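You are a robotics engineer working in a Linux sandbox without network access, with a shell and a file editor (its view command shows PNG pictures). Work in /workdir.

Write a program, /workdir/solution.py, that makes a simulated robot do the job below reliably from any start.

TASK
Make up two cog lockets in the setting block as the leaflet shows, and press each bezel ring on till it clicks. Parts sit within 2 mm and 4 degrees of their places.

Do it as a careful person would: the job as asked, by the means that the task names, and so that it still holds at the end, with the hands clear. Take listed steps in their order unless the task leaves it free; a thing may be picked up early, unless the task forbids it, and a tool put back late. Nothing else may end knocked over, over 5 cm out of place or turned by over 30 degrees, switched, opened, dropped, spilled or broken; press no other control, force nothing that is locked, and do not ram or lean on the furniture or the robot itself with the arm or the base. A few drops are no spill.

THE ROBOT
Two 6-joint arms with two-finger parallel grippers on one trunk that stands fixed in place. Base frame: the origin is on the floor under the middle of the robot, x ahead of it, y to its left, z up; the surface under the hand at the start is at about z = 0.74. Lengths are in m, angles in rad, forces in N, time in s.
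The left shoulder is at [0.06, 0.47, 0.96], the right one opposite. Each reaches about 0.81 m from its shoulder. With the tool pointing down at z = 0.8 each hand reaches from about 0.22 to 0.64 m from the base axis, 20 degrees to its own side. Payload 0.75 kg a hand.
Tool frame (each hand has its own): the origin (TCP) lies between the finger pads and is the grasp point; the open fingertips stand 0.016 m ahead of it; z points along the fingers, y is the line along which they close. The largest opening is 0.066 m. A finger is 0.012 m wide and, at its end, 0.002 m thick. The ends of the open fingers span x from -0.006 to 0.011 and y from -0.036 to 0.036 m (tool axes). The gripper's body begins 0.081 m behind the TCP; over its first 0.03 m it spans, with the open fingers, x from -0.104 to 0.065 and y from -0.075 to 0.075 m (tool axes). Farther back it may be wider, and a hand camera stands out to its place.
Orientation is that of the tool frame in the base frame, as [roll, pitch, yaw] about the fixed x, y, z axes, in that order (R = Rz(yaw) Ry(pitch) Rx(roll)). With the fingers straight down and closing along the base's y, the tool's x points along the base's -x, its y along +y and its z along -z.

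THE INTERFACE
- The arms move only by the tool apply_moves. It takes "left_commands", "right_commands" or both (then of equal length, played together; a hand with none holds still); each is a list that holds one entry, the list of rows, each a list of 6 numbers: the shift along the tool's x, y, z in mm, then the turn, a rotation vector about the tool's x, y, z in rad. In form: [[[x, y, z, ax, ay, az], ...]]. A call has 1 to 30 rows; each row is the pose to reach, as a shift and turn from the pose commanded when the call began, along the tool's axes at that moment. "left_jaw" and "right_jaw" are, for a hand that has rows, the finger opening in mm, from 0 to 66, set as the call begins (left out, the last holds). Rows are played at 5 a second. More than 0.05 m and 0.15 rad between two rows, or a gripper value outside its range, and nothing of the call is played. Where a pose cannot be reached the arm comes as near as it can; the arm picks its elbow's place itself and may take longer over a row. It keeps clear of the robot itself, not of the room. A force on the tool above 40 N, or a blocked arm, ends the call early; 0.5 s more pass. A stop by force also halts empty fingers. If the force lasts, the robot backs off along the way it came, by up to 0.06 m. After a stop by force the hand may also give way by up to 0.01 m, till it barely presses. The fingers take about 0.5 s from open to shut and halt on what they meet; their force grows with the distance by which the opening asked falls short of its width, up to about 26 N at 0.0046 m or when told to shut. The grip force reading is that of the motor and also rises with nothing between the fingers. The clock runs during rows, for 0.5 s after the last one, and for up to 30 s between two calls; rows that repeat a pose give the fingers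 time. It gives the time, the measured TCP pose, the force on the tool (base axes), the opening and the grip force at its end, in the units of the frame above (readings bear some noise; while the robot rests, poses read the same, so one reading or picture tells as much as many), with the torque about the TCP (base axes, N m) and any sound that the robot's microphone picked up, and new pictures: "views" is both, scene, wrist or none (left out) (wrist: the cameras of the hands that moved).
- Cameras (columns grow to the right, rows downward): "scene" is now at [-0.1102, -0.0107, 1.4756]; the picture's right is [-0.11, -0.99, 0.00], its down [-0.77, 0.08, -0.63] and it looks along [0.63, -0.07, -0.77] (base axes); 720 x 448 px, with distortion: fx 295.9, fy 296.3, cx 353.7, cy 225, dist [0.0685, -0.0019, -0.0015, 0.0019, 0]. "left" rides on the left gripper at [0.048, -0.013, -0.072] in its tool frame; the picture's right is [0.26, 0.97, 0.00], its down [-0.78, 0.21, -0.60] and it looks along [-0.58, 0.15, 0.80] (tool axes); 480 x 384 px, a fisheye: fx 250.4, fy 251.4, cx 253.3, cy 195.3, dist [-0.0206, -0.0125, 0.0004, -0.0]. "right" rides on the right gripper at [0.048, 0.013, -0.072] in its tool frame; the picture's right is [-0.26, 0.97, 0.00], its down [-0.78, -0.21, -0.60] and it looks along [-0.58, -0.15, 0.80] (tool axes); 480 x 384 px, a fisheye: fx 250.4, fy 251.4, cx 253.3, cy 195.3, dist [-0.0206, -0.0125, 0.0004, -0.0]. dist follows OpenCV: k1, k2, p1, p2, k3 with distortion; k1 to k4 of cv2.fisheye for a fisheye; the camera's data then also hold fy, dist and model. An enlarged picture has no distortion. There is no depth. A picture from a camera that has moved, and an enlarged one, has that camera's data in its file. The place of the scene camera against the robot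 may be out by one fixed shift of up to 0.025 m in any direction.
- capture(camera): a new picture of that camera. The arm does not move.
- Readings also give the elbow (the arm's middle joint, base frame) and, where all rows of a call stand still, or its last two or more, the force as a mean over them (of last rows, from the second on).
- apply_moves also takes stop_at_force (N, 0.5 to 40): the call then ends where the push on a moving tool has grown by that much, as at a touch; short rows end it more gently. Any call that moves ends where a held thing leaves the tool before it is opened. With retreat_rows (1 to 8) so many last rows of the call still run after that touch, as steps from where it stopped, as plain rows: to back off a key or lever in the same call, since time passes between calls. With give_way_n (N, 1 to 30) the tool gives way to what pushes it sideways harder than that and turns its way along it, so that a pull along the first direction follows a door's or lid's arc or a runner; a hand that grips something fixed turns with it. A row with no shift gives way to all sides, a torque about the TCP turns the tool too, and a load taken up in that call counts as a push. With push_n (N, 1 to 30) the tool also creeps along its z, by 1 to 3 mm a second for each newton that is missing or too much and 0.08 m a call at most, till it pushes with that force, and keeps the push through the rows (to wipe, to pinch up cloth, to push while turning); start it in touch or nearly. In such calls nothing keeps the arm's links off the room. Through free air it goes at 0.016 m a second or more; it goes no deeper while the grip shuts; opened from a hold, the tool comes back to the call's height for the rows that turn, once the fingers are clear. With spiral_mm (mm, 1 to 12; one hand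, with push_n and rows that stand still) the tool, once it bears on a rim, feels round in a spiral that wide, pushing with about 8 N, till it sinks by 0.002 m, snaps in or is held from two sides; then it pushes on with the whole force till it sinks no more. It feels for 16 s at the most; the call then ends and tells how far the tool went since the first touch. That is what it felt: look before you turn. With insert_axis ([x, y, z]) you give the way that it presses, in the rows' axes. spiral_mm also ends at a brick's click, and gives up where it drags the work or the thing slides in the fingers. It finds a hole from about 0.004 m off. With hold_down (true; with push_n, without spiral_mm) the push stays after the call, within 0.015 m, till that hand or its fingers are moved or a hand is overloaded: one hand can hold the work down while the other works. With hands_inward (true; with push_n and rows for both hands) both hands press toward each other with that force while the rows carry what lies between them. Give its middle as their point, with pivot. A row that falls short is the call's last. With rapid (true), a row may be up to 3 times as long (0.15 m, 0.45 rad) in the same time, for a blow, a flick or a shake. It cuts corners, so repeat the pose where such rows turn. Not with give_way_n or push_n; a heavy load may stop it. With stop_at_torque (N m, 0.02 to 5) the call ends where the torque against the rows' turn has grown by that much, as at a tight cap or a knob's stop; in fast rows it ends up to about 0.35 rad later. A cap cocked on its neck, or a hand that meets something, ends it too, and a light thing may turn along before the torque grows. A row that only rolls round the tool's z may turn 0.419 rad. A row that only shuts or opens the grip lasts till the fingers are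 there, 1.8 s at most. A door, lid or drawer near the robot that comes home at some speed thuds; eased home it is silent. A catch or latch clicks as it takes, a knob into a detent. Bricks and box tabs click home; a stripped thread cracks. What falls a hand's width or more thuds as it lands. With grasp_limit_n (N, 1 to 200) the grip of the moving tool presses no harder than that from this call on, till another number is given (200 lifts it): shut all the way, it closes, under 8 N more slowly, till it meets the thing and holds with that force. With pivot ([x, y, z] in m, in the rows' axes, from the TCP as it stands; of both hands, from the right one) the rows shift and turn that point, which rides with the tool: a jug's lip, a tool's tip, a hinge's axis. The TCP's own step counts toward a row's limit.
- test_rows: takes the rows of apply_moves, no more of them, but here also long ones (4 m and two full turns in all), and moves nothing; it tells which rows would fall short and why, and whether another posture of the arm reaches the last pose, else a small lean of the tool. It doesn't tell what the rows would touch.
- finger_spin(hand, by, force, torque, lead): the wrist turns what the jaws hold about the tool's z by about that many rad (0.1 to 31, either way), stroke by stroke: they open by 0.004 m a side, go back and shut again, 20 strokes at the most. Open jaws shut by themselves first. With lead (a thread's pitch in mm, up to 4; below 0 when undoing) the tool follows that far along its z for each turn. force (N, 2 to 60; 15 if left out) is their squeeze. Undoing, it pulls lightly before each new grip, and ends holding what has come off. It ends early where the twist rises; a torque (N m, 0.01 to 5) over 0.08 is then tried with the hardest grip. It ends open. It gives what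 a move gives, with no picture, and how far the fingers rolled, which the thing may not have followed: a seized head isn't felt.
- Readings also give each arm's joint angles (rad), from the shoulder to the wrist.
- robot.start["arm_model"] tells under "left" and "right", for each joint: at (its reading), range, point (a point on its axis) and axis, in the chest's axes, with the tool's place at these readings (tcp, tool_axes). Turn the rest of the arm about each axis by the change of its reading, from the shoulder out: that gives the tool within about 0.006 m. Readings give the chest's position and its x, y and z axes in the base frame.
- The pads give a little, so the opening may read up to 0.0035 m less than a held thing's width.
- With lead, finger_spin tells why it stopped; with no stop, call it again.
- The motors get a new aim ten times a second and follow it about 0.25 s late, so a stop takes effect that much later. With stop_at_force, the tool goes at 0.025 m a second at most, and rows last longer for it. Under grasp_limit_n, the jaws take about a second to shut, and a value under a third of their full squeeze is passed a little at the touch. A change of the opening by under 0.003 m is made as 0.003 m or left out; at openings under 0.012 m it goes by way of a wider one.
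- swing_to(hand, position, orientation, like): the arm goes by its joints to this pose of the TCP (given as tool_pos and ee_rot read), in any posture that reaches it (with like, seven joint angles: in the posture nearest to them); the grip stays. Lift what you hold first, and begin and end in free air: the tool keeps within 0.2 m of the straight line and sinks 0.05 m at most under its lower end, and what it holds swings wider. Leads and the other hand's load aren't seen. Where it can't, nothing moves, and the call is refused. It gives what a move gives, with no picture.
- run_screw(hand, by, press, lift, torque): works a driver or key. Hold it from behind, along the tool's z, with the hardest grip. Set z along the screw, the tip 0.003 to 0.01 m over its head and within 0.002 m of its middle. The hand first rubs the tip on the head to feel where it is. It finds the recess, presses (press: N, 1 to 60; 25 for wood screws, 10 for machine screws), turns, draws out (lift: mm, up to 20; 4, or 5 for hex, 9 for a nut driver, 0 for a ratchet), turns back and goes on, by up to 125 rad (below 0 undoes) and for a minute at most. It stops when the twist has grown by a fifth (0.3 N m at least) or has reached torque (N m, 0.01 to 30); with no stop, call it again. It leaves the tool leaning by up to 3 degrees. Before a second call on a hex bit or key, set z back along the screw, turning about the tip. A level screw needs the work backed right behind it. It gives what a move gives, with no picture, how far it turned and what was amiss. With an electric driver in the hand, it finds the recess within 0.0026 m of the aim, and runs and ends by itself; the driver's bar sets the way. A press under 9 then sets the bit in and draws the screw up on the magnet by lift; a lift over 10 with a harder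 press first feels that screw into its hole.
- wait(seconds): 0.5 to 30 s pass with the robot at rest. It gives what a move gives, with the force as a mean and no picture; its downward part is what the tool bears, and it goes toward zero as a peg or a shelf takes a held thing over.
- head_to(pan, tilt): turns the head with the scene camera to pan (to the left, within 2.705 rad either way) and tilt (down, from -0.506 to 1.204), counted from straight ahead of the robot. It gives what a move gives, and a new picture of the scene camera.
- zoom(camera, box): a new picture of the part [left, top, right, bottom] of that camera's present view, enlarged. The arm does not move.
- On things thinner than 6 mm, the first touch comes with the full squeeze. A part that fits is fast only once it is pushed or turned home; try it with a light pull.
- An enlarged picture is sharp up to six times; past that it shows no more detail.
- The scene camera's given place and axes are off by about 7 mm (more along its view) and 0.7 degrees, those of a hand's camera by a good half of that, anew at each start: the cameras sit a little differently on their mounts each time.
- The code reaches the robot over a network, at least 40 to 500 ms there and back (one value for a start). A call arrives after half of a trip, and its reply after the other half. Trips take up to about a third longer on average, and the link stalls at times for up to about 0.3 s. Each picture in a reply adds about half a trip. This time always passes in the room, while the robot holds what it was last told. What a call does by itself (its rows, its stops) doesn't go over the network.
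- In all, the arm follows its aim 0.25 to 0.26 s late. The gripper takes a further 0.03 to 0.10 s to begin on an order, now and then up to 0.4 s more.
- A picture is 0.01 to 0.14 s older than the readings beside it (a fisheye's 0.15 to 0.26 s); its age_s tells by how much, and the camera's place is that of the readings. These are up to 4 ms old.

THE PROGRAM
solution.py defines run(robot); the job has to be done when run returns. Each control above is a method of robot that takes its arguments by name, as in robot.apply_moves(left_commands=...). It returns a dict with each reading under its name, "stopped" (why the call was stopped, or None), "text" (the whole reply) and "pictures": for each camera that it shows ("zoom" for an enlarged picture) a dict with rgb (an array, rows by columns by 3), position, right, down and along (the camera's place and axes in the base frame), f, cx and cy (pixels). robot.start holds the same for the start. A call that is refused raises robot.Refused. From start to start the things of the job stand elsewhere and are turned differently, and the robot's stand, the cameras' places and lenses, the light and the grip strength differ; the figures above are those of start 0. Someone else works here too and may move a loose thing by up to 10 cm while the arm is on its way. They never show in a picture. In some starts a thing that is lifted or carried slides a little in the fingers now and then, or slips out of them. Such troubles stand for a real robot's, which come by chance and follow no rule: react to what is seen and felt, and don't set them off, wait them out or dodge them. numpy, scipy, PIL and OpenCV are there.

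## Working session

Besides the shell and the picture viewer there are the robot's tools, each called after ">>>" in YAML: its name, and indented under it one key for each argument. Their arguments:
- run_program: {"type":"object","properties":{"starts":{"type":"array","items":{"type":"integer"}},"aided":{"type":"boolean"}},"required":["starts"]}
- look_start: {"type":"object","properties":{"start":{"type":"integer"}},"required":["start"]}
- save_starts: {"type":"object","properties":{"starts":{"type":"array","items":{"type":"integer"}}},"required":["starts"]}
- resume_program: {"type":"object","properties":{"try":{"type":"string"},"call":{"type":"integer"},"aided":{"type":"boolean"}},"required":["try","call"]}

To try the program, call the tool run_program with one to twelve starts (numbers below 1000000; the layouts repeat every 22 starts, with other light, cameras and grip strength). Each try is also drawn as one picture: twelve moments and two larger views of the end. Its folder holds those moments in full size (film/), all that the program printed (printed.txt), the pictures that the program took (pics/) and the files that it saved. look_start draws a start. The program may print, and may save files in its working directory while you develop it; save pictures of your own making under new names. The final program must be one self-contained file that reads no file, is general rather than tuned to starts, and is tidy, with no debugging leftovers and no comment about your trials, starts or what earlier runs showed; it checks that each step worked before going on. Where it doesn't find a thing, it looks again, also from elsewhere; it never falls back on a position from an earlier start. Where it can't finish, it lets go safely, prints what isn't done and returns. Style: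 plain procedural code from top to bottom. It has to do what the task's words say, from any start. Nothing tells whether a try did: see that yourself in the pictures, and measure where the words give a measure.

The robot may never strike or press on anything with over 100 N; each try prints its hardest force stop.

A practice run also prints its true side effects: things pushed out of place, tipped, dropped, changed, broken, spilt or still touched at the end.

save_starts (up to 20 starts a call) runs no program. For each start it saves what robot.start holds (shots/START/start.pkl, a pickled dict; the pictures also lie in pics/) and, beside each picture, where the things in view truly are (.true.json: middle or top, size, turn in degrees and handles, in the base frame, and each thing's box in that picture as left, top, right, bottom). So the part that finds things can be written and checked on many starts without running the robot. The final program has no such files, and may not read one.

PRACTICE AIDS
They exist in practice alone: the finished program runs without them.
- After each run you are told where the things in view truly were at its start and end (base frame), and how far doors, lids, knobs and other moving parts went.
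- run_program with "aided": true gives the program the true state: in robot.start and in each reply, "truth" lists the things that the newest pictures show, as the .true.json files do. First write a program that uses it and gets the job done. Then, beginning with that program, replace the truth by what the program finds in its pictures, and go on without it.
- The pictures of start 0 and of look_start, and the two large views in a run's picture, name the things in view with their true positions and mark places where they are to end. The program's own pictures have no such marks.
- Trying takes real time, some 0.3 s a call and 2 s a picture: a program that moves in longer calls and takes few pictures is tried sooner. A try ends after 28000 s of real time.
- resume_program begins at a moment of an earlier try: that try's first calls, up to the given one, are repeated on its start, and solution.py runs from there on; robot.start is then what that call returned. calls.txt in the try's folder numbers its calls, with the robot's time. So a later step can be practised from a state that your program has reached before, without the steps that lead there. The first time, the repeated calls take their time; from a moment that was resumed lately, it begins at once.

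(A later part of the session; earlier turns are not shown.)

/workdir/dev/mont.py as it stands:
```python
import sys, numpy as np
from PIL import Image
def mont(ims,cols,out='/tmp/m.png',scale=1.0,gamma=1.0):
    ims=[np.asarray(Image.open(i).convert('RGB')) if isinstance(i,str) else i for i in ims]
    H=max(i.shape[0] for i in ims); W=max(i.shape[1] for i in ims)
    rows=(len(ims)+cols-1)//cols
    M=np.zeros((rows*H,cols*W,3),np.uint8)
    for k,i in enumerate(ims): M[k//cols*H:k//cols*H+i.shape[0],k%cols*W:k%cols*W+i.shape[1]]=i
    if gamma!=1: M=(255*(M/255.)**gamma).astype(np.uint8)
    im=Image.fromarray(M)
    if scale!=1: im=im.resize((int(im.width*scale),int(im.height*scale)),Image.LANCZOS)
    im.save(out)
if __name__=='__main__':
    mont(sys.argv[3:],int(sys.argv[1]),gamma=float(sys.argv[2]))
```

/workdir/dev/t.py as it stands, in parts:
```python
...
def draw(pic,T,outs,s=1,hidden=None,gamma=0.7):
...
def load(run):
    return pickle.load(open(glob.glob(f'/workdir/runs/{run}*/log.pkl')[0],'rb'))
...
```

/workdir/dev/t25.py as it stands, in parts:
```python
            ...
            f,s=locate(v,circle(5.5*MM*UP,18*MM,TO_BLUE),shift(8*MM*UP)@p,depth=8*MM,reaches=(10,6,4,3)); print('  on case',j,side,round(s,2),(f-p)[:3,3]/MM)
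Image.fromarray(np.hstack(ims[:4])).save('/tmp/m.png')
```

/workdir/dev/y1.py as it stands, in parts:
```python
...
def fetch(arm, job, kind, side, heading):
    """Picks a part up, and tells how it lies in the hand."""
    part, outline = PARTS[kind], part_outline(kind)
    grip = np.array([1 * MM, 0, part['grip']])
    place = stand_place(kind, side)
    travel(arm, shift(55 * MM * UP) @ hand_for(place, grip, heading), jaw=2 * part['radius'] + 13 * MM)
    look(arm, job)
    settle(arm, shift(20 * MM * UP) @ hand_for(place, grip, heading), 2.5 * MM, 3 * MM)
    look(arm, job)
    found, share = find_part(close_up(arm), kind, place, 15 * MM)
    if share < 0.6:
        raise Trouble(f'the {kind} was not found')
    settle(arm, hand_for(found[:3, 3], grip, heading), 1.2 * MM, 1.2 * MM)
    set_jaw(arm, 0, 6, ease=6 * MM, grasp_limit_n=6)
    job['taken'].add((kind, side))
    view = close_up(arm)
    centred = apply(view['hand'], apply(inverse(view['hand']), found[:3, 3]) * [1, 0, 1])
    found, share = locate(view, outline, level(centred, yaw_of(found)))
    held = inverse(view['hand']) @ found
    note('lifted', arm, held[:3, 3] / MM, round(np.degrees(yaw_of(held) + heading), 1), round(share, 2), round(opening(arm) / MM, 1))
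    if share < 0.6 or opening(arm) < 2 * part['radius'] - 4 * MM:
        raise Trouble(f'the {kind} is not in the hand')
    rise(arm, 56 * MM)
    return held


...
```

```bash
cd /workdir && awk '$1>300 && $1<430' runs/023_start5/notes.txt | grep -v search | cut -c1-150; python3 - <<'E'
exec(open('/workdir/dev/t.py').read())
L=load('023_start5'); prev=None
for i,e in enumerate(L):
    if e[0]=='call' and e[3].get('truth'):
        B=[(t['centre'],t['yaw']) for t in e[3]['truth'] if t['name']=='setting block']
        if B and B!=prev: print(i,e[1],e[3].get('time_s'),B); prev=B
print([(i,e[3]['time_s'],e[3]['right_contact_force']) for i,e in enumerate(L) if e[0]=='call' and e[1]=='apply_moves' and 335<i<360])
E
```

```text
302 PART r cog 1 0.49 265.6
305 look r [0.91 0.76] [-4.12  5.85  1.89] [0.69 0.97 1.03] block [-0.05  0.21] 0.3
307    settle r [-1.78  3.14 -0.61] [  0.    -8.98 -11.05  50.04  -8.37 -31.96]
309    settle r [-1.45 -2.   -5.3 ] [  0.    -9.1  -13.26  29.81  -0.02  -6.09]
311    settle r [-0.75 -0.05  1.4 ] [  0.   -17.27  -9.31  32.14  -8.94  -7.44]
313 look r [0.89 0.49] [ 0.77 -0.33  0.51] [-0.17 -0.2  -0.24] block [-2.26  0.35] -0.1
317   locate  0.96 [96.5  65.01 21.74] -0.6
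319    settle r [0.13 1.31 2.6 ] [  0.   -14.45 -13.22  31.09  -7.11  -7.65]
321    settle r [-0.25  0.18 -0.53] [  0.   -12.67 -13.75  28.53  -6.12  -7.07]
325   locate  0.86 [97.03 65.41 21.57] -0.3
326 lifted r [-0.07  0.06  5.47] -0.6 0.86 37.6
330 look r [0.89 0.24] [ 1.34 -3.35 -3.41] [-0.44 -0.21 -0.55] block [-14.65  -1.78] 1.9
332    settle r [ 1.59 -0.96  0.47] [  0.   -13.02 -13.69  27.76  -5.9   -6.26]
334 look r [0.9  0.21] [ 0.07 -0.27  0.15] [ 0.2  -0.04  0.06] block [-13.3   -1.75] 2.8
337   locate  0.85 [ 1.48 44.   55.49] 0.4
338   held r [ 0.06 -0.   -0.1 ] 0.85
339   locate  0.09 [-0.3  45.08 30.32] 0.8
340 over r [ 1.28 -1.98  5.3 ] -0.5
342    settle r [ 1.98 -1.5   0.91] [  0.   -13.75 -11.45  32.7   -9.31 -10.85]
344    settle r [ 0.63 -1.5  -0.79] [  0.   -13.1  -12.53  43.07  -8.63 -21.04]
346    settle r [1.85 0.28 2.24] [  0.   -13.56 -12.85  48.43  -9.72 -29.26]
348    settle r [-0.29  0.33  0.45] [  0.   -12.49 -12.91  53.77  -8.22 -34.11]
351   locate  0.83 [-0.04 46.26 50.65] 0.4
352   held r [-0.01  0.01  0.02] 0.83
353   locate  0.11 [-0.63 44.5  31.79] 0.1
354 over r [ 0.09  0.86 -1.03] 0.3
358   locate  0.13 [-0.33 44.99 29.83] 0.2
359 released r 0.05 [-1.   0.1  0. ] ('cog', [51, 19, -21], -5.0, 0)
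361 PART r lens -1 0.21 311.6
364 look r [0.96 0.14] [2.34 2.19 3.13] [ 0.17 -0.1  -0.04] block [1.   4.39] 0.1
366    settle r [3.44 1.66 5.84] [  0.   -12.3  -12.3   51.09  -9.28 -32.58]
368    settle r [ 0.55 -0.86  0.32] [  0.    -5.79  -7.3   50.47  -8.19 -30.16]
370 look r [0.9  0.03] [ 1.1  -0.55  0.16] [-0.11 -0.11 -0.17] block [1.29 1.35] 0.0
374   locate  0.92 [  79.8  -145.34   21.13] -0.0
376    settle r [1.34 0.41 1.88] [  0.    -5.72  -7.06  55.38  -9.11 -36.94]
378    settle r [ 0.11 -0.05  0.09] [  0.    -4.87  -6.15  56.28  -9.24 -36.91]
382   locate  1.0 [  79.49 -146.74   21.46] -0.0
383 lifted r [0.41 0.06 6.76] 0.2 1.0 39.1
387 look r [1.   0.42] [-1.85 -3.34 -2.85] [-0.38 -0.06 -0.17] block [-10.71  -3.54] 2.5
389    settle r [-3.71 -2.56 -4.94] [  0.    -4.84  -6.18  56.94  -9.15 -36.83]
391    settle r [ 0.65 -0.27 -0.75] [  0.    -8.64 -12.65  47.47 -11.67 -30.92]
393 look r [0.99 0.33] [-0.24  0.46  0.32] [ 0.1  -0.12  0.05] block [-10.48  -3.42] 1.9
396   locate  0.13 [ -0.18 -44.01  30.73] 0.2
397 over r [0.55 0.27 3.83] 0.1
399    settle r [0.24 0.93 0.04] [  0.    -9.89 -11.63  49.57 -12.47 -33.62]
402   locate  0.15 [ -1.63 -44.15  31.01] -0.4
403 over r [ 1.71  1.05 -0.24] 0.9
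405    settle r [2.79 1.73 3.29] [  0.   -10.32 -10.75  47.79 -11.78 -31.22]
407    settle r [-1.08 -2.04 -1.74] [  0.    -8.7   -4.81  53.88 -11.65 -34.77]
409    settle r [-0.56 -0.16 -0.43] [  0.    -9.48  -5.12  53.15 -14.98 -35.38]
412   locate  0.14 [ -0.26 -43.32  30.09] -1.9
413 over r [-1.87 -1.01  0.5 ] 2.4
415    settle r [-0.04  0.33 -0.81] [  0.    -9.76  -4.55  49.56 -16.44 -32.05]
418   locate  0.17 [  0.39 -44.06  30.41] 0.1
419 over r [-0.66  1.01 -1.13] 0.2
423   locate  0.13 [ -0.67 -46.83  30.63] -0.2
424 released r 0.07 [-0.9  2.3  0. ] ('lens', [24, -2, 15], -29.0, 0)
427 PART l lens 1 -0.5 223.1
1 apply_moves 5.9 [([0.482, -0.1, 0.762], -90.0)]
328 apply_moves 292.3 [([0.465, -0.104, 0.762], -79.0)]
650 apply_moves 572.1 [([0.464, -0.104, 0.762], -79.0)]
[(341, 299.0, [-2.7, -4.3, 2.5]), (343, 302.0, [-5.2, -7.0, 3.3]), (345, 304.7, [-1.7, -3.1, 3.3]), (347, 307.5, [-3.5, -4.9, 2.6]), (355, 310.1, [0.9, 0.5, -5.0])]
```

```bash
cd /workdir && cat > dev/t27.py <<'E'
exec(open('/workdir/dev/t.py').read())
from PIL import Image
ims=[]; C={}
for a in sys.argv[1:]:
    run,idx=a.split(':')
    L=C.setdefault(run,None) or load(run); C[run]=L
    for i in idx.split(','):
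        back=i.count('-'); j=int(i.strip('-'))+1
        for _ in range(back+1):
            j-=1
            while not (L[j][0]=='note' and L[j][1]=='close_up'): j-=1
        v=L[j][4]['view']; outs=[]; k=j+1
        while k<len(L) and L[k][0]=='note':
            if 'outline' in L[k][4]: outs.append(L[k][4]['outline'][::4])
            k+=1
        im=draw(v['picture'],v['camera'],outs,s=1.1)[:400,60:460].copy()
        cv2.putText(im,f'{run[-6:]} {j}',(5,20),0,0.6,(255,255,0),2); ims.append(im)
while len(ims)%4: ims.append(ims[0]*0)
Image.fromarray(np.vstack([np.hstack(ims[i:i+4]) for i in range(0,len(ims),4)])).save('/tmp/m.png')
E
python3 dev/t27.py 023_start1:452-,452 023_start9:453-,453 023_start4:590--,590-,590 023_start3:118 023_start9:617---,617--,617-,617; awk '$1>575 && $1<618' runs/023_start9/notes.txt | grep -v -e search -e locate| cut -c1-60
```

```text
577    settle l [ 0.6  -2.66 -0.72] [  0.     2.11   4.18 -2
579 look l [1.   0.74] [-2.2  -2.25  0.1 ] [-0.2  -0.09 -0.3
583   held l [ 0.92 -0.04 -0.56] 0.76
585 over l [-0.58 -5.63  3.59] -0.3
587    settle l [ 0.56 -0.93 -3.25] [  0.    -3.77  14.69 -3
589    settle l [1.84 0.35 3.46] [  0.   -15.77  28.56 -29.7
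591    settle l [-2.75  0.77 -5.13] [  0.   -15.74  36.83 -2
593    settle l [ 1.22 -1.18  3.49] [  0.   -13.12  18.89 -2
595    settle l [-0.26  0.66 -1.34] [  0.   -10.81  22.55 -2
599   held l [ 2.76 -0.07  0.9 ] 0.63
601 over l [ 3.03 -0.56 -0.75] 0.5
603    settle l [2.99 0.86 5.39] [  0.    -9.62  18.24 -26.2
605    settle l [-0.48  0.99 -1.42] [  0.    -2.55  16.06 -1
609   held l [0.2  0.16 0.23] 0.98
611 over l [-0.1   1.31 -1.48] -0.0
617 released l 0.93 [0.3  0.36 9.94] ('bezel', [0, 0, 12], -
```

View /tmp/m.png

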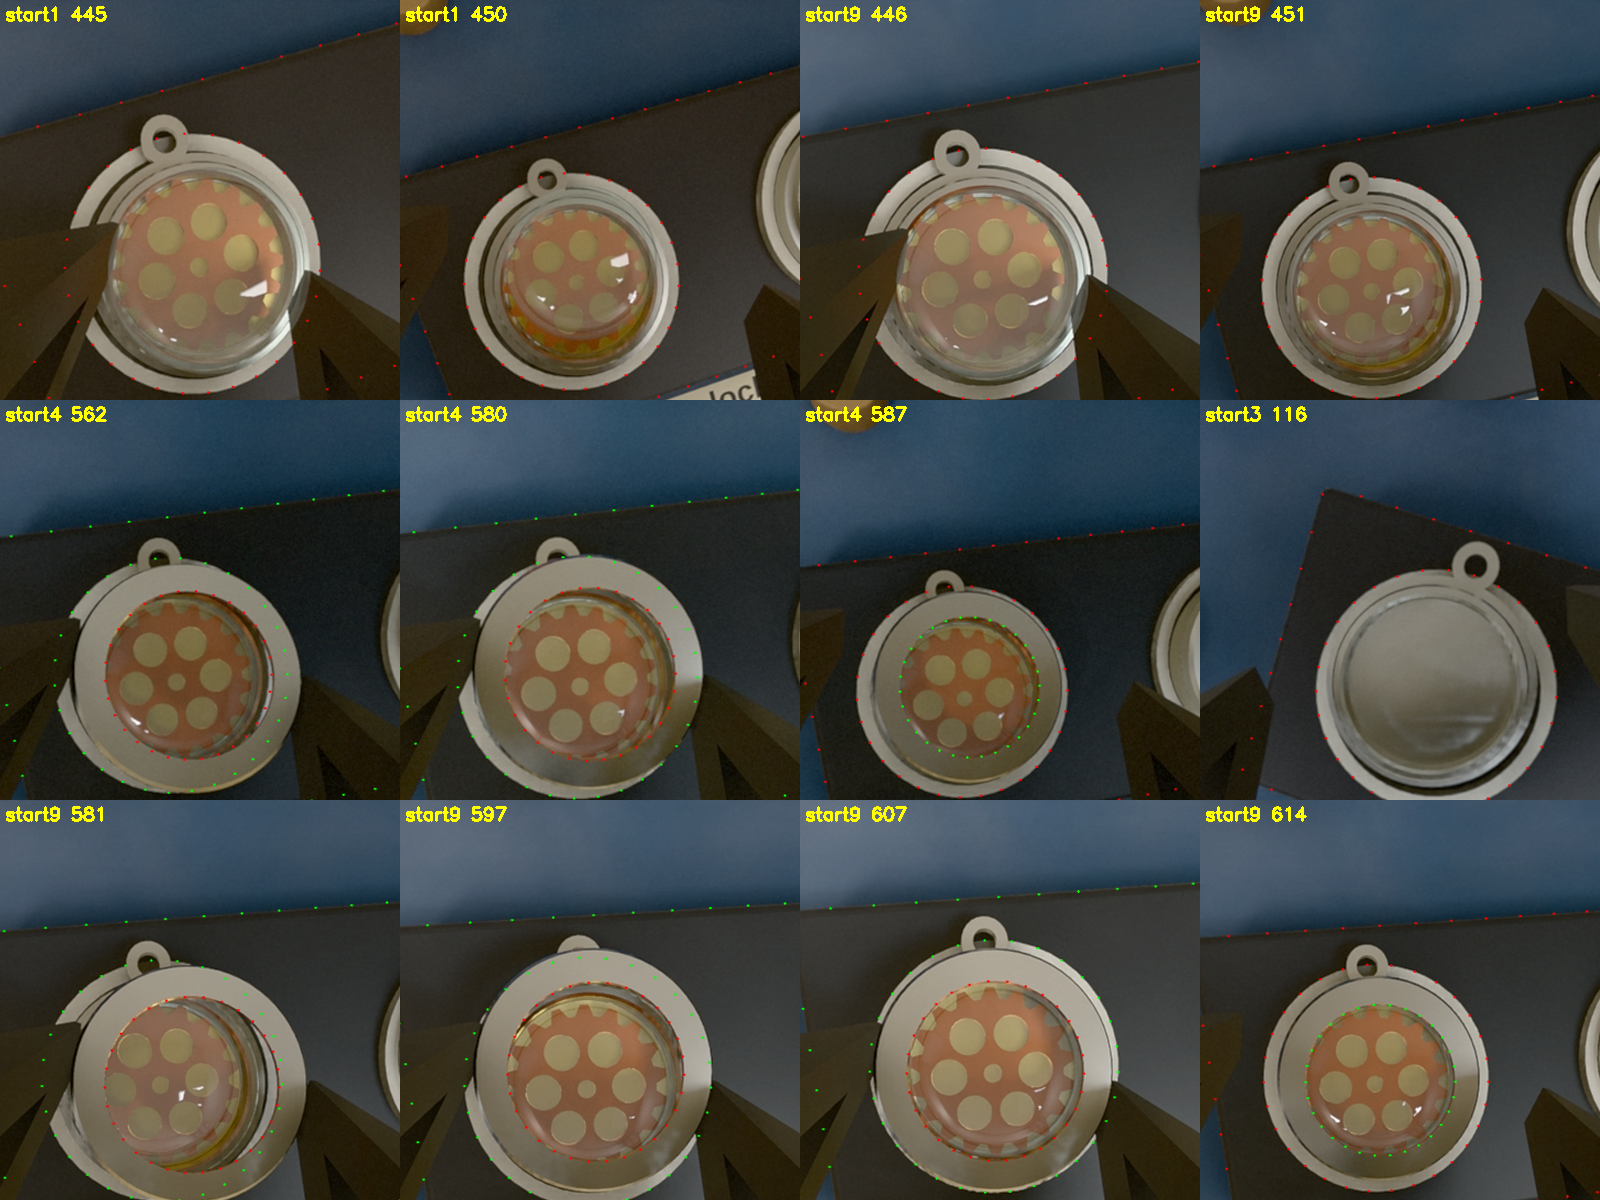

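```bash
cd /workdir; ls; ls src dev runs | head -150; cat src/a_base.py src/b_vision.py
```

```text
dev
pics
runs
shots
solution.py
src
start0
dev:
ba.py
ba2.py
ba3.py
build.sh
e1.py
e2.py
e3.py
e4.py
fing.py
fing2.py
fing3.py
fing4.py
harness.py
lib0.py
mont.py
prof.py
prof2.py
t.py
t1.py
t10.py
t11.py
t12.py
t13.py
t14.py
t15.py
t16.py
t17.py
t18.py
t19.py
t2.py
t20.py
t21.py
t22.py
t23.py
t24.py
t25.py
t26.py
t27.py
t3.py
t4.py
t5.py
t6.py
t7.py
t8.py
t9.py
x1.py
x10.py
x2.py
x3.py
x4.py
x5.py
x6.py
x7.py
x8.py
x9.py
y1.py

runs:
001_start0
003_start0
004_start0
005_start3
006_start0
006_start1
006_start2
006_start4
007_start0
008_start0
009_start1
009_start2
009_start4
010_start1
010_start2
011_start1
011_start2
012_start1
013_start1
014_start0
014_start1
014_start2
015_start0
015_start6
016_start0
016_start1
017_start0
017_start1
017_start6
018_start0
018_start2
018_start6
018_start7
019_start0
020_start0
021_start2
021_start7
022_start6
022_start7
023_start0
023_start1
023_start2
023_start3
023_start4
023_start5
023_start8
023_start9

src:
a_base.py
b_vision.py
c_arm.py
d_look.py
"""Makes up two cog lockets in the setting block with two arms and their hand cameras.

The board frame has its origin on the table under the middle of the setting block, x away from
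the robot, y to the left and z up. Lengths are in m and angles in rad.
"""
import cv2
import numpy as np
from scipy.ndimage import gaussian_filter1d
from scipy.spatial.transform import Rotation

MM = 0.001
UP = np.array([0.0, 0.0, 1.0])
TABLE_HEIGHT = 0.74

# The tops of the job board and the setting block: near edge, far edge, half length and height.
BOARD = MM * np.array([-74.3, 144.4, 279.3, 9])
BLOCK = MM * np.array([-41.7, 41.7, 89.8, 29.3])
POCKET = MM * np.array([0, 45, 31])    # the middle of the left pocket's floor
RING_RADIUS, RING_TOP = 30.6 * MM, 4 * MM    # the white ring round a pocket

# The parts, in the leaflet's order: where the left one's underside lies on its stand, the radius
# of the stand, the radius and height of the part's edge, how far over the fingers' corners its
# underside is to be held, how high it lies over the block in the end, and the turn after which it
# looks the same again.
PARTS = {
    'case': dict(stand=(-15, 145, 19), post=15, radius=25.6, edge=7.4, grip=2, seat=0, period=360),
    'disc': dict(stand=(-15, 225, 21), post=11.8, radius=20, edge=1, grip=7, seat=4.7, period=0),
    'cog': dict(stand=(97, 65, 21), post=11.8, radius=19.5, edge=2, grip=6.5, seat=6, period=60),
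    'lens': dict(stand=(80, 145, 21), post=11.8, radius=19.9, edge=3, grip=6, seat=8.5, period=0),
    'bezel': dict(stand=(80, 228, 21), post=23, radius=25.3, edge=5.5, grip=3, seat=7.4, period=0),
}
PARTS = {kind: {key: np.radians(value) if key == 'period' else MM * np.array(value) for key, value in part.items()}
         for kind, part in PARTS.items()}
NECK_TOP, NECK_LINE = 11.5 * MM, 22.8 * MM    # the case's neck, and the dark line round its top
BAIL = np.array([29.3, 0, 7.4]) * MM

# The lowest corner of a leaning finger, and the other end of its tip (tool frame, y left out).
CORNER = np.array([-0.8 * MM, 0.0, 16 * MM])
TIP_END = np.array([8.7 * MM, 0.0, 16 * MM])

# What rises outward across an edge, as weights of the logarithms of red, green and blue.
TO_BLUE = np.array([-0.5, 0.0, 0.5])
TO_LIGHT = np.array([0.17, 0.17, 0.17])
TO_RED = np.array([1.0, -1.0, 0.0])

JOINTS = [0, 1, 3, 4, 5, 6]
STIFFNESS = np.array([200, 200, 210, 30, 95, 10])    # of the joints, in N m for each rad
ZOOM_BOX = [135, 70, 375, 262]
DESCENT = MM * np.array([18, 10, 5, 3, 2, 1.5, 1, 0.5, 0])    # the rows of a descent, as heights


class Trouble(Exception):
    """A step that could not be done."""


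# ---------------------------------------------------------------- poses

def turn(vector):
    return cv2.Rodrigues(np.asarray(vector, float))[0]


def turn_vector(rotation):
    return Rotation.from_matrix(rotation).as_rotvec()


def pose(rotation, position):
    result = np.eye(4)
    result[:3, :3], result[:3, 3] = rotation, position
    return result


def shift(vector):
    return pose(np.eye(3), vector)


def inverse(frame):
    return pose(frame[:3, :3].T, -frame[:3, :3].T @ frame[:3, 3])


def apply(frame, points):
    return np.asarray(points) @ frame[:3, :3].T + frame[:3, 3]


def level(position, yaw):
    return pose(turn(yaw * UP), position)


def yaw_of(frame):
    return np.arctan2(frame[1, 0], frame[0, 0])


def motion(twist, pivot):
    rotation = turn(twist[3:])
    return pose(rotation, pivot - rotation @ pivot + twist[:3])


# ---------------------------------------------------------------- pictures

def camera_pose(picture):
    axes = np.column_stack([picture['right'], picture['down'], picture['along']])
    left, _, right = np.linalg.svd(axes)
    return pose(left @ right, picture['position'])


def project(picture, points):
    """Pixels of points given in the camera's frame."""
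    x, y, z = np.atleast_2d(points).T
    if picture.get('model') == 'fisheye':
        radius = np.hypot(x, y) + 1e-12
        angle = np.arctan2(radius, z)
        scale = angle * np.polyval([*picture['dist'][::-1], 1], angle ** 2) / radius
        x, y = x * scale, y * scale
    else:
        x, y = x / np.maximum(z, 1e-3), y / np.maximum(z, 1e-3)
        if 'dist' in picture:
            k1, k2, p1, p2, k3 = picture['dist']
            r2 = x * x + y * y
            scale = np.polyval([k3, k2, k1, 1], r2)
            x, y = (x * scale + 2 * p1 * x * y + p2 * (r2 + 2 * x * x),
                    y * scale + 2 * p2 * x * y + p1 * (r2 + 2 * y * y))
    return np.column_stack([picture['f'] * x + picture['cx'],
                            picture.get('fy', picture['f']) * y + picture['cy']])


def sample(image, pixels):
    pixels = pixels.astype(np.float32)
    return cv2.remap(image.astype(np.float32), pixels[..., 0], pixels[..., 1], cv2.INTER_LINEAR)


def tone(rgb, weights):
    return (np.log(rgb + 15.0) * weights).sum(-1)


def top_view(picture, camera, centre, half, step):
    """The picture as seen from above on the level of centre; rows run along x, columns along y."""
    x, y = (np.arange(-round(h / step), round(h / step) + 1) * step for h in half)
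    grid = np.stack(np.meshgrid(x, y, [0.0], indexing='ij'), -1)[:, :, 0] + centre
    pixels = project(picture, apply(inverse(camera), grid.reshape(-1, 3)))
    return sample(picture['rgb'], pixels.reshape(len(x), len(y), 2)), grid


# An outline is an array with a row for each edge point: its place, its direction (anticlockwise
# from above) and what rises outward across it.

def line(start, end, rise, count=40):
    start, end = np.array(start, float), np.array(end, float)
    along = (end - start) / np.linalg.norm(end - start)
    return np.column_stack([np.linspace(start, end, count + 2)[1:-1], np.tile([*along, *rise], (count, 1))])


def circle(centre, radius, rise, count=90):
    angle = np.arange(count) * 2 * np.pi / count
    out = np.column_stack([np.cos(angle), np.sin(angle), 0 * angle])
    return np.column_stack([centre + radius * out, np.cross(UP, out), np.tile(rise, (count, 1))])


def rectangle(size, rise):
    near, far, half, height = size
    corners = np.array([(near, -half, height), (far, -half, height), (far, half, height), (near, half, height)])
    return np.vstack([line(a, b, rise, int(np.linalg.norm(b - a) / (2.5 * MM)))
                      for a, b in zip(corners, np.roll(corners, -1, 0))])


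def far_side(outline, eye):
    """The part of a top face's outline whose wall is turned away from the eye."""
    return outline[((eye - outline[:, :3]) * np.cross(outline[:, 3:6], UP)).sum(1) < 0]


def moved(frame, outline):
    return np.column_stack([apply(frame, outline[:, :3]), outline[:, 3:6] @ frame[:3, :3].T, outline[:, 6:]])


def find_edges(picture, pixels, normals, rises, reach):
    """How far along its normal each edge lies in the picture, and whether it is there at all."""
    steps = np.arange(-reach - 3, reach + 3.1, 0.5)
    rgb = sample(picture['rgb'], pixels[:, None] + steps[:, None] * normals[:, None])
    blur = 2 * np.clip(reach / 7, 0.9, 3)
    profile = tone(rgb, rises[:, None])
    slope = gaussian_filter1d(profile, blur, axis=1, order=1) * blur
    score = slope
    if reach <= 4:
        score = np.linalg.norm(gaussian_filter1d(rgb, blur, axis=1, order=1), axis=2) * (slope > 0)
    best = (score * (1 - 0.4 * (steps / reach) ** 2))[:, 6:-6].argmax(1) + 6
    rows = np.arange(len(best))
    before, peak, after = (score[rows, best + k] for k in (-1, 0, 1))
    fine = np.clip(0.5 * (before - after) / np.minimum(before - 2 * peak + after, -1e-9), -1, 1)
    return steps[best] + 0.5 * fine, (slope[rows, best] > 0.015) & (np.abs(steps[best]) < reach)


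def fit_outlines(view, bodies, reaches):
    """The motions that lay outlines on a view's edges, and the share of each that then fits.

    A body is an outline, a pivot, and how far it is likely to shift and to turn about the pivot on
    each axis. Further bodies ride on the first.
    """
    picture, to_camera = view['picture'], inverse(view['camera'])
    height, width = view['hidden'].shape
    outlines, pivots, slack = zip(*bodies)
    owner = np.repeat(range(len(bodies)), [len(outline) for outline in outlines])
    twist = np.zeros(6 * len(bodies))

    def motions(twist):
        first, *others = map(motion, twist.reshape(-1, 6) * slack, pivots)
        return [first] + [first @ other for other in others]

    def placed(twist):
        return np.vstack([moved(to_camera @ change, outline) for change, outline in zip(motions(twist), outlines)])

    def misses(twist):
        return (project(picture, placed(twist)[seen, :3]) * normals).sum(1) - goals

    for reach in reaches:
        now = placed(twist)
        pixels = project(picture, now[:, :3])
        seen = (now[:, 2] > 0.02) & (pixels > 6).all(1) & (pixels < [width - 7, height - 7]).all(1)
        seen[seen] = ~view['hidden'][pixels[seen, 1].astype(int), pixels[seen, 0].astype(int)]
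        if seen.sum() < 20:
            return motions(0 * twist), [0.0] * len(bodies)
        now, pixels = now[seen], pixels[seen]
        along = project(picture, now[:, :3] + 1e-4 * now[:, 3:6]) - pixels
        normals = along[:, ::-1] * [-1, 1] / np.linalg.norm(along, axis=1)[:, None]
        offsets, found = find_edges(picture, pixels, normals, now[:, 6:], reach)
        goals, scale = (pixels * normals).sum(1) + offsets, max(0.4, reach / 5)
        slopes = np.column_stack([(misses(twist + 1e-3 * unit) + offsets) / 1e-3 for unit in np.eye(len(twist))])
        for _ in range(6):
            miss = misses(twist)
            weights = found / (1 + (miss / scale) ** 2) / (4 * scale) ** 2
            twist -= np.linalg.solve(slopes.T @ (slopes * weights[:, None]) + np.eye(len(twist)),
                                     slopes.T @ (weights * miss) + twist)
    fits = found & (np.abs(misses(twist)) < 1.2)
    return motions(twist), [fits[owner[seen] == k].sum() / max(40, np.sum(owner[seen] == k)) for k in range(len(bodies))]


def finger_outline(opening):
    """The edges by which the fingertips stand out in the hand camera's picture (tool frame)."""
    edges = []
    for side in (1, -1):
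        across = np.array([0, side * opening / 2, 0])
        corner, end = CORNER + across, TIP_END + across
        back = end + [0, side * 3.2 * MM, 0]
        for a, b in ((corner + 18 * MM * np.array([-0.36, side * 0.10, -1]), corner), (corner, end),
                     (back, back + 12 * MM * np.array([0.215, side * 0.40, -1]))):
            edges.append(line(*(a, b)[::-side], TO_LIGHT, 20))
    return np.vstack(edges)


def finger_mask(picture, mount, opening):
    """The pixels of a hand camera's picture that the fingers or the lens's rim may cover."""
    mask = np.zeros(picture['rgb'].shape[:2], np.uint8)
    hull = MM * np.array([(11, -1, 17), (-2, -1, 17), (11, 5, 17), (-2, 5, 17),
                          (-30, 3, -55), (22, 0, -55), (28, 36, -55), (-30, 45, -55)])
    for side in (1, -1):
        points = (hull + [0, opening / 2, 0]) * [1, side, 1]
        pixels = np.clip(project(picture, apply(inverse(mount), points)), -5000, 5000)
        cv2.fillConvexPoly(mask, cv2.convexHull(pixels.astype(np.int32)), 1)
    if picture.get('model') == 'fisheye':
        rows, columns = np.indices(mask.shape)
        mask[np.hypot(columns - picture['cx'], rows - picture['cy']) > 0.98 * picture['f']] = 1
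    return cv2.dilate(mask, np.ones((7, 7), np.uint8)) > 0


def stand_place(kind, side):
    return PARTS[kind]['stand'] * [1, side, 1]


def pocket_place(side):
    return POCKET * [1, side, 1]


def hole(centre, radius, rise, count=30):
    return circle(centre, radius, rise, count) * [1, 1, 1, -1, -1, -1, 1, 1, 1]


def ring_outline():
    """The outer edge of a pocket's white ring, about the middle of the pocket's floor."""
    return circle(RING_TOP * UP, RING_RADIUS, -TO_LIGHT, 120)


def block_outline():
    rings = [moved(shift(pocket_place(side)), ring_outline()) for side in (1, -1)]
    return np.vstack(rings + [rectangle(BLOCK, TO_BLUE + TO_LIGHT)])


def part_outline(kind):
    """A part's outline from above, about the middle of its underside."""
    top = PARTS[kind]['edge'] * UP
    rim = circle(top, PARTS[kind]['radius'], TO_BLUE, 120)
    if kind == 'case':
        loop = circle(BAIL, 5.3 * MM, TO_BLUE, 40)
        return np.vstack([rim[6:-5], loop[loop[:, 0] > 27 * MM], hole(BAIL, 2.7 * MM, TO_BLUE)])
    if kind == 'bezel':
        return circle(top, 18.5 * MM, TO_BLUE, 120)
    if kind == 'cog':
        tooth = MM * np.array([(16.8, -2.1, 2), (19.5, -1.25, 2), (19.5, 1.25, 2), (16.8, 2.1, 2)])
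        tooth = np.vstack([line(a, b, -TO_RED, 3) for a, b in zip(tooth, tooth[1:])])
        window = hole(top + [0, 10.2 * MM, 0], 3.95 * MM, -TO_RED)
        return np.vstack([moved(level(0, np.radians(20 * k - 2)), tooth) for k in range(18)]
                         + [moved(level(0, np.radians(60 * k)), window) for k in range(6)])
    return rim


def board_outline(taken, eye):
    """All that stands out on the board, where taken names the parts that have left their stands."""
    edges = [rectangle(BOARD, -TO_BLUE)]
    for side in (1, -1):
        for kind, part in PARTS.items():
            place = stand_place(kind, side)
            if (kind, side) in taken or kind == 'lens':
                edges.append(far_side(circle(place, part['post'], TO_BLUE, 40), eye))
            elif kind != 'cog':
                edges.append(far_side(circle(place + part['edge'] * UP, part['radius'], TO_BLUE, 60), eye))
    return np.vstack(edges)


def shade_map(view, rise, centre, half, step):
    """A tone of the picture as seen from above, where it is in sight, and the places of the pixels."""
    picture = view['picture']
    rgb, grid = top_view(picture, view['camera'], centre, (half, half), step)
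    clear, _ = top_view(dict(picture, rgb=~view['hidden']), view['camera'], centre, (half, half), step)
    return tone(rgb, rise), cv2.erode(np.uint8(clear > 0.99), np.ones((5, 5))), grid


def search(view, outline, near, reach, yaws, step):
    """The level pose, within reach of a place, at which an outline lies best on the picture's edges."""
    size = int(np.hypot(*outline[:, :2].T).max() / step) + 1
    height = outline[:, 2].mean() * UP
    shade, clear, grid = shade_map(view, outline[0, 6:], near + height, reach + size * step, step)
    slopes = np.array(np.gradient(cv2.GaussianBlur(shade, (0, 0), 1.2)))
    slopes *= clear / (np.hypot(*slopes) + 0.02)
    beyond = np.linalg.norm(grid - near - height, axis=2) > reach
    best, found = -1.0, None
    for yaw in yaws:
        turned = moved(level(0, yaw), outline)
        kernel = np.zeros((2 * size + 1, 2 * size + 1, 3))
        np.add.at(kernel, tuple(np.round(turned[:, :2].T / step).astype(int) + size), np.cross(turned[:, 3:6], UP))
        score = sum(cv2.filter2D(slopes[k], -1, kernel[..., k]) for k in (0, 1)) / len(outline) - beyond
        if score.max() > best:
            best, found = score.max(), level(grid.reshape(-1, 3)[score.argmax()] - height, yaw)
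    return found, best


def find_neck(view, near, reach):
    """The middle of a case's underside, by the dark line round its neck, and how clear that is."""
    step, height = 0.1 * MM, (NECK_TOP - 0.2 * MM) * UP
    light, clear, grid = shade_map(view, TO_LIGHT, near + height, NECK_LINE + reach + 2 * MM, step)
    dark = np.clip((cv2.GaussianBlur(light, (0, 0), 4) - cv2.GaussianBlur(light, (0, 0), 1.2)) / 0.015, -1, 1) * clear
    radii = np.hypot(*np.indices((481, 481)) - 240) * step
    rings = [np.exp(-((radii - NECK_LINE - more * MM) / (0.12 * MM)) ** 2) for more in (-0.2, 0, 0.2)]
    score = np.max([cv2.filter2D(dark, -1, ring / ring.sum()) for ring in rings], 0)
    score -= np.linalg.norm(grid - near - height, axis=2) > reach
    return grid.reshape(-1, 3)[score.argmax()] - height, score.max()


def find_board(picture, camera):
    """The board frame in the frame in which the camera's pose is given, or None."""
    step = 4 * MM
    rgb, grid = top_view(picture, camera, np.array([0.5, 0, TABLE_HEIGHT + BOARD[3]]), (0.5, 0.9), step)
    navy = (tone(rgb, TO_BLUE) > 0.1) & (rgb[..., 2] > 1.15 * rgb[..., 1])
    wood = tone(rgb, TO_BLUE) < -0.15
    x, y = np.meshgrid(*[np.arange(-85, 86) * step] * 2, indexing='ij')
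    best, frame = 0.5, None
    for yaw in np.radians(np.arange(-40, 41, 2)):
        ahead, aside = x * np.cos(yaw) + y * np.sin(yaw), y * np.cos(yaw) - x * np.sin(yaw)
        beyond = np.maximum(np.maximum(BOARD[0] - ahead, ahead - BOARD[1]), np.abs(aside) - BOARD[2])
        inside, around = beyond < 0, (beyond > 0) & (beyond < 25 * MM)
        score = np.minimum(cv2.filter2D(navy * 1.0, -1, inside / inside.sum()) + 0.2,
                           cv2.filter2D(wood * 1.0, -1, around / around.sum()))
        if score.max() > best:
            best = score.max()
            frame = pose(turn(yaw * UP), grid.reshape(-1, 3)[score.argmax()] - BOARD[3] * UP)
    return frame
```

```bash
cd /workdir; cat src/c_arm.py src/d_look.py
```

```text
# ---------------------------------------------------------------- arms
# A hand's frame lies midway between the lowest corners of its leaning fingers; it is level, with
# x the way the fingers lean and y the line along which they close.

def tool_in_hand(lean):
    rotation = turn([0, -lean, 0]) @ np.diag([1.0, -1.0, -1.0])
    return pose(rotation, -rotation @ CORNER)


def read_tool(reply, name):
    return pose(Rotation.from_euler('xyz', reply[name + '_ee_rot']).as_matrix(), reply[name + '_tool_pos'])


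def forward(arm, angles):
    """The tool's pose at these joint angles, and its Jacobian."""
    frame, axes, points = arm['chest'], [], []
    for axis, point, change in zip(arm['axes'], arm['points'], angles - arm['zero']):
        axes.append(frame[:3, :3] @ axis)
        points.append(apply(frame, point))
        frame = frame @ motion(np.r_[0, 0, 0, axis * change], point)
    frame = frame @ arm['tool']
    return frame, np.hstack([np.cross(axes, frame[:3, 3] - points), axes]).T


def joint_angles(arm, tool, angles):
    """The joint angles, near those given, that put the tool at this pose."""
    for _ in range(100):
        frame, jacobian = forward(arm, angles)
        error = np.r_[tool[:3, 3] - frame[:3, 3], turn_vector(tool[:3, :3] @ frame[:3, :3].T)]
        if np.abs(error).max() < 1e-6:
            return angles
        step = np.linalg.solve(jacobian.T @ jacobian + 1e-7 * np.eye(6), jacobian.T @ error)
        angles = angles + step * min(1, 0.3 / np.abs(step).max())
    raise Trouble(f"the {arm['name']} arm cannot reach its goal")


def read_angles(arm, reply):
    name = arm['name']
    return joint_angles(arm, read_tool(reply, name), np.array(reply[name + '_joint angles'])[JOINTS])


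def make_arm(robot, name):
    start = robot.start
    model = start['arm_model'][name]
    axes = np.array(model['axis'])[JOINTS]
    left, _, right = np.linalg.svd(np.array(model['tool_axes']).T)
    arm = dict(robot=robot, name=name, side=1 if name == 'left' else -1, reply=start,
               chest=pose(np.array(start['chest axes']).T, start['chest position']),
               axes=axes / np.linalg.norm(axes, axis=1)[:, None], points=np.array(model['point'])[JOINTS],
               zero=np.array(model['at'])[JOINTS], tool=pose(left @ right, model['tcp']),
               fingers=np.eye(4), lag=np.zeros(6), lean=0.15)
    arm['shoulder'] = apply(arm['chest'], arm['points'][1])
    arm['command'] = read_angles(arm, start)
    arm['mount'] = inverse(read_tool(start, name)) @ camera_pose(start['pictures'][name])
    return arm


def opening(arm):
    return arm['reply'][arm['name'] + '_grip_width']


def hand_in_tool(arm):
    return arm['fingers'] @ inverse(tool_in_hand(arm['lean']))


def hand_now(arm):
    return arm['to_board'] @ read_tool(arm['reply'], arm['name']) @ hand_in_tool(arm)


def camera_now(arm):
    return arm['to_board'] @ read_tool(arm['reply'], arm['name']) @ arm['mount']


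def bearing(arm, place):
    """The direction from the arm's shoulder to a place on the board, and the distance."""
    x, y, _ = place - apply(arm['board'], arm['shoulder'])
    return np.arctan2(y, x), np.hypot(x, y)


def angles_for(arm, hand):
    """The joint angles for a hand's pose on the board, with the camera on the far side."""
    tool = inverse(arm['to_board']) @ hand @ inverse(hand_in_tool(arm))
    x, y, _ = tool[:3, 3] - arm['shoulder']
    return joint_angles(arm, tool, np.array([-arm['side'] * np.arctan2(y, x), 0.9, 1.2, 0, 0.9, -2.8]))


def play(arm, path, jaw=None, **options):
    """Commands the arm through these joint angles, a row for each."""
    name = arm['name']
    if jaw is not None:
        options[name + '_jaw'] = float(np.clip(jaw / MM, 0, 66))
    for first in range(0, len(path), 24):
        piece, origin = path[first:first + 24], inverse(forward(arm, arm['command'])[0])
        steps = [origin @ forward(arm, angles)[0] for angles in piece]
        rows = [np.r_[step[:3, 3] / MM, turn_vector(step[:3, :3])].tolist() for step in steps]
        arm['reply'] = arm['robot'].apply_moves(**{name + '_commands': [rows]}, **options)
        arm['command'] = piece[-1]
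        if arm['reply']['stopped']:
            arm['command'] = read_angles(arm, arm['reply'])
            return False
    return True


def ramp(arm, start, end, step=25 * MM):
    """Joint angles from start to end in rows short enough."""
    a, b = forward(arm, start)[0], forward(arm, end)[0]
    count = int(np.ceil(max(1, np.linalg.norm(a[:3, 3] - b[:3, 3]) / step, np.abs(end - start).sum() / 0.14)))
    return list(np.linspace(start, end, count + 1)[1:])


def travel(arm, *hands, jaw=None):
    """Moves the hand through these poses, without care for the last millimetres."""
    path = [arm['command']]
    for hand in hands:
        path += ramp(arm, path[-1], angles_for(arm, hand))
    if not play(arm, path[1:], jaw):
        raise Trouble(f"the {arm['name']} arm was stopped: {arm['reply']['stopped']}")


def descend(arm, hand):
    """Lifts the hand a little and lowers it onto a pose, so that the joints lag alike each time."""
    low = angles_for(arm, hand)
    up = (angles_for(arm, shift(MM * UP) @ hand) - low) / MM
    path = [low + arm['lag'] + height * up for height in DESCENT]
    if not play(arm, ramp(arm, arm['command'], path[0]) + path):
        raise Trouble(f"the {arm['name']} arm was stopped: {arm['reply']['stopped']}")
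    return hand[:3, 3] - hand_now(arm)[:3, 3]


def hand_jacobian(arm, angles):
    tool, jacobian = forward(arm, angles)
    lever = tool[:3, :3] @ hand_in_tool(arm)[:3, 3]
    axes = arm['to_board'][:3, :3]
    return np.vstack([axes @ (jacobian[:3] + np.cross(jacobian[3:].T, lever).T), axes @ jacobian[3:]])


def settle(arm, hand, across, along, tries=25):
    """Descends onto a pose in free air, learning the joints' lag, until the hand reads as there.

    The waist sticks when it is to turn very little, so the other joints make up for it.
    """
    goal = angles_for(arm, hand)
    jacobian = hand_jacobian(arm, goal) * np.array([1, 1, 1, 0.02, 0.02, 0.02])[:, None]
    for attempt in range(tries):
        miss = descend(arm, hand)
        note('   settle', arm, -miss / MM, arm['lag'] * 1000)
        change = np.linalg.lstsq(jacobian[:, 1:], jacobian @ (goal - read_angles(arm, arm['reply'])), rcond=None)[0]
        arm['lag'][1:] += change * (0.9 if np.linalg.norm(miss) > 3 * MM else 0.4)
        if np.hypot(*miss[:2]) < across and abs(miss[2]) < along:
            return True
    return False


def set_jaw(arm, jaw, rows=2, ease=0.0, **options):
    """Moves the fingers; ease takes that much of the downward pull off the shoulder and elbow."""
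    up = np.linalg.solve(hand_jacobian(arm, arm['command']), [0, 0, 1, 0, 0, 0])
    play(arm, [arm['command'] + ease * up * [0, 1, 1, 0, 0, 0]] * rows, jaw, **options)


# ---------------------------------------------------------------- looking

def take_view(arm, picture):
    """A hand camera's picture with the camera's and the hand's pose and the pixels that are hidden."""
    hidden = finger_mask(picture, inverse(arm['fingers']) @ arm['mount'], opening(arm))
    return dict(picture=picture, camera=camera_now(arm), hand=hand_now(arm), hidden=hidden)


def close_up(arm):
    """An enlarged view of what lies between the fingers."""
    view = take_view(arm, arm['robot'].zoom(camera=arm['name'], box=ZOOM_BOX)['pictures']['zoom'])
    note('close_up', arm, view=view)
    return view


def behind(view, kind, held):
    """The same view with the pixels of a held part hidden as well."""
    rim = circle(PARTS[kind]['edge'] * UP, PARTS[kind]['radius'] + 0.8 * MM, TO_BLUE)[:, :3]
    pixels = project(view['picture'], apply(inverse(view['camera']) @ view['hand'] @ held, rim))
    return dict(view, hidden=cv2.fillConvexPoly(np.uint8(view['hidden']), pixels.astype(np.int32), 1) > 0)


def locate(view, outline, guess, depth=2 * MM, reaches=(10, 6, 4, 3)):
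    """The pose of a level thing that lies near a guess, and the share of its outline that fits."""
    slack = [3 * MM, 3 * MM, depth, 0, 0, 0.05]
    (change,), (share,) = fit_outlines(view, [(moved(guess, outline), guess[:3, 3], slack)], reaches)
    note('  locate', None, round(share, 2), (change @ guess)[:3, 3] / MM, round(np.degrees(yaw_of(change @ guess)), 1), outline=moved(change @ guess, outline))
    return change @ guess, share


def fit_board(view, job, offset):
    """How far off a view's camera is, how the block stands, and the shares of both that fit."""
    eye = apply(offset, view['camera'][:3, 3])
    board = board_outline(job['taken'], eye), apply(offset @ view['camera'], [0, 0, 0.11]), [0.01] * 3 + [0.05] * 3
    block = far_side(moved(job['block'], block_outline()), eye), job['block'][:3, 3], [6 * MM, 6 * MM, 0, 0, 0, 0.05]
    changes, shares = fit_outlines(dict(view, camera=offset @ view['camera']), [board, block], (30, 30, 20, 12, 6, 4, 3))
    return shares, inverse(changes[0]) @ offset, inverse(changes[0]) @ changes[1] @ job['block']


def look(arm, job, kind=None, held=None, spread=0.0):
    """Finds from a wide view where the hand truly is over the board, and where the block stands."""
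    view = take_view(arm, arm['robot'].capture(camera=arm['name'])['pictures'][arm['name']])
    if kind:
        view = behind(view, kind, held)
    steps = np.arange(-round(spread / 0.02), round(spread / 0.02) + 1) * 0.02
    shares, error, block = max((fit_board(view, job, shift((x, y, 0))) for x in steps for y in steps), key=lambda fit: fit[0])
    note('look', arm, np.array(shares), (error @ view['hand'] - view['hand'])[:3, 3] / MM, np.degrees(turn_vector(error[:3, :3])), 'block', block[:2, 3] / MM, round(np.degrees(yaw_of(block)), 1), view=dict(view), error=error, taken=set(job['taken']), block=job['block'])
    if shares[0] < 0.4:
        raise Trouble('the board was not recognised')
    arm['to_board'] = error @ arm['to_board']
    if shares[1] > 0.7:
        job['block'] = block
    return dict(view, camera=camera_now(arm), hand=hand_now(arm))


def find_fingers(arm):
    """Measures where the fingers are against the hand's camera, over the bare table."""
    place = np.array([-0.135, arm['side'] * 0.26, 0.12])
    hand = level(place, bearing(arm, place)[0] + arm['side'] * 0.25)
    travel(arm, shift(0.08 * UP) @ hand, hand, jaw=45 * MM)
    picture = arm['robot'].zoom(camera=arm['name'], box=ZOOM_BOX)['pictures']['zoom']
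    view = dict(picture=picture, camera=arm['mount'], hidden=np.zeros(picture['rgb'].shape[:2], bool))
    fingers = finger_outline(opening(arm)), CORNER, [6 * MM] * 3 + [0.01] * 3
    (arm['fingers'],), (share,) = fit_outlines(view, [fingers], (45, 45, 30, 20, 10, 6, 4, 3))
    note('fingers', arm, share, (apply(arm['fingers'], CORNER) - CORNER) / MM)
    if share < 0.8:
        raise Trouble('the fingers were not recognised')
```

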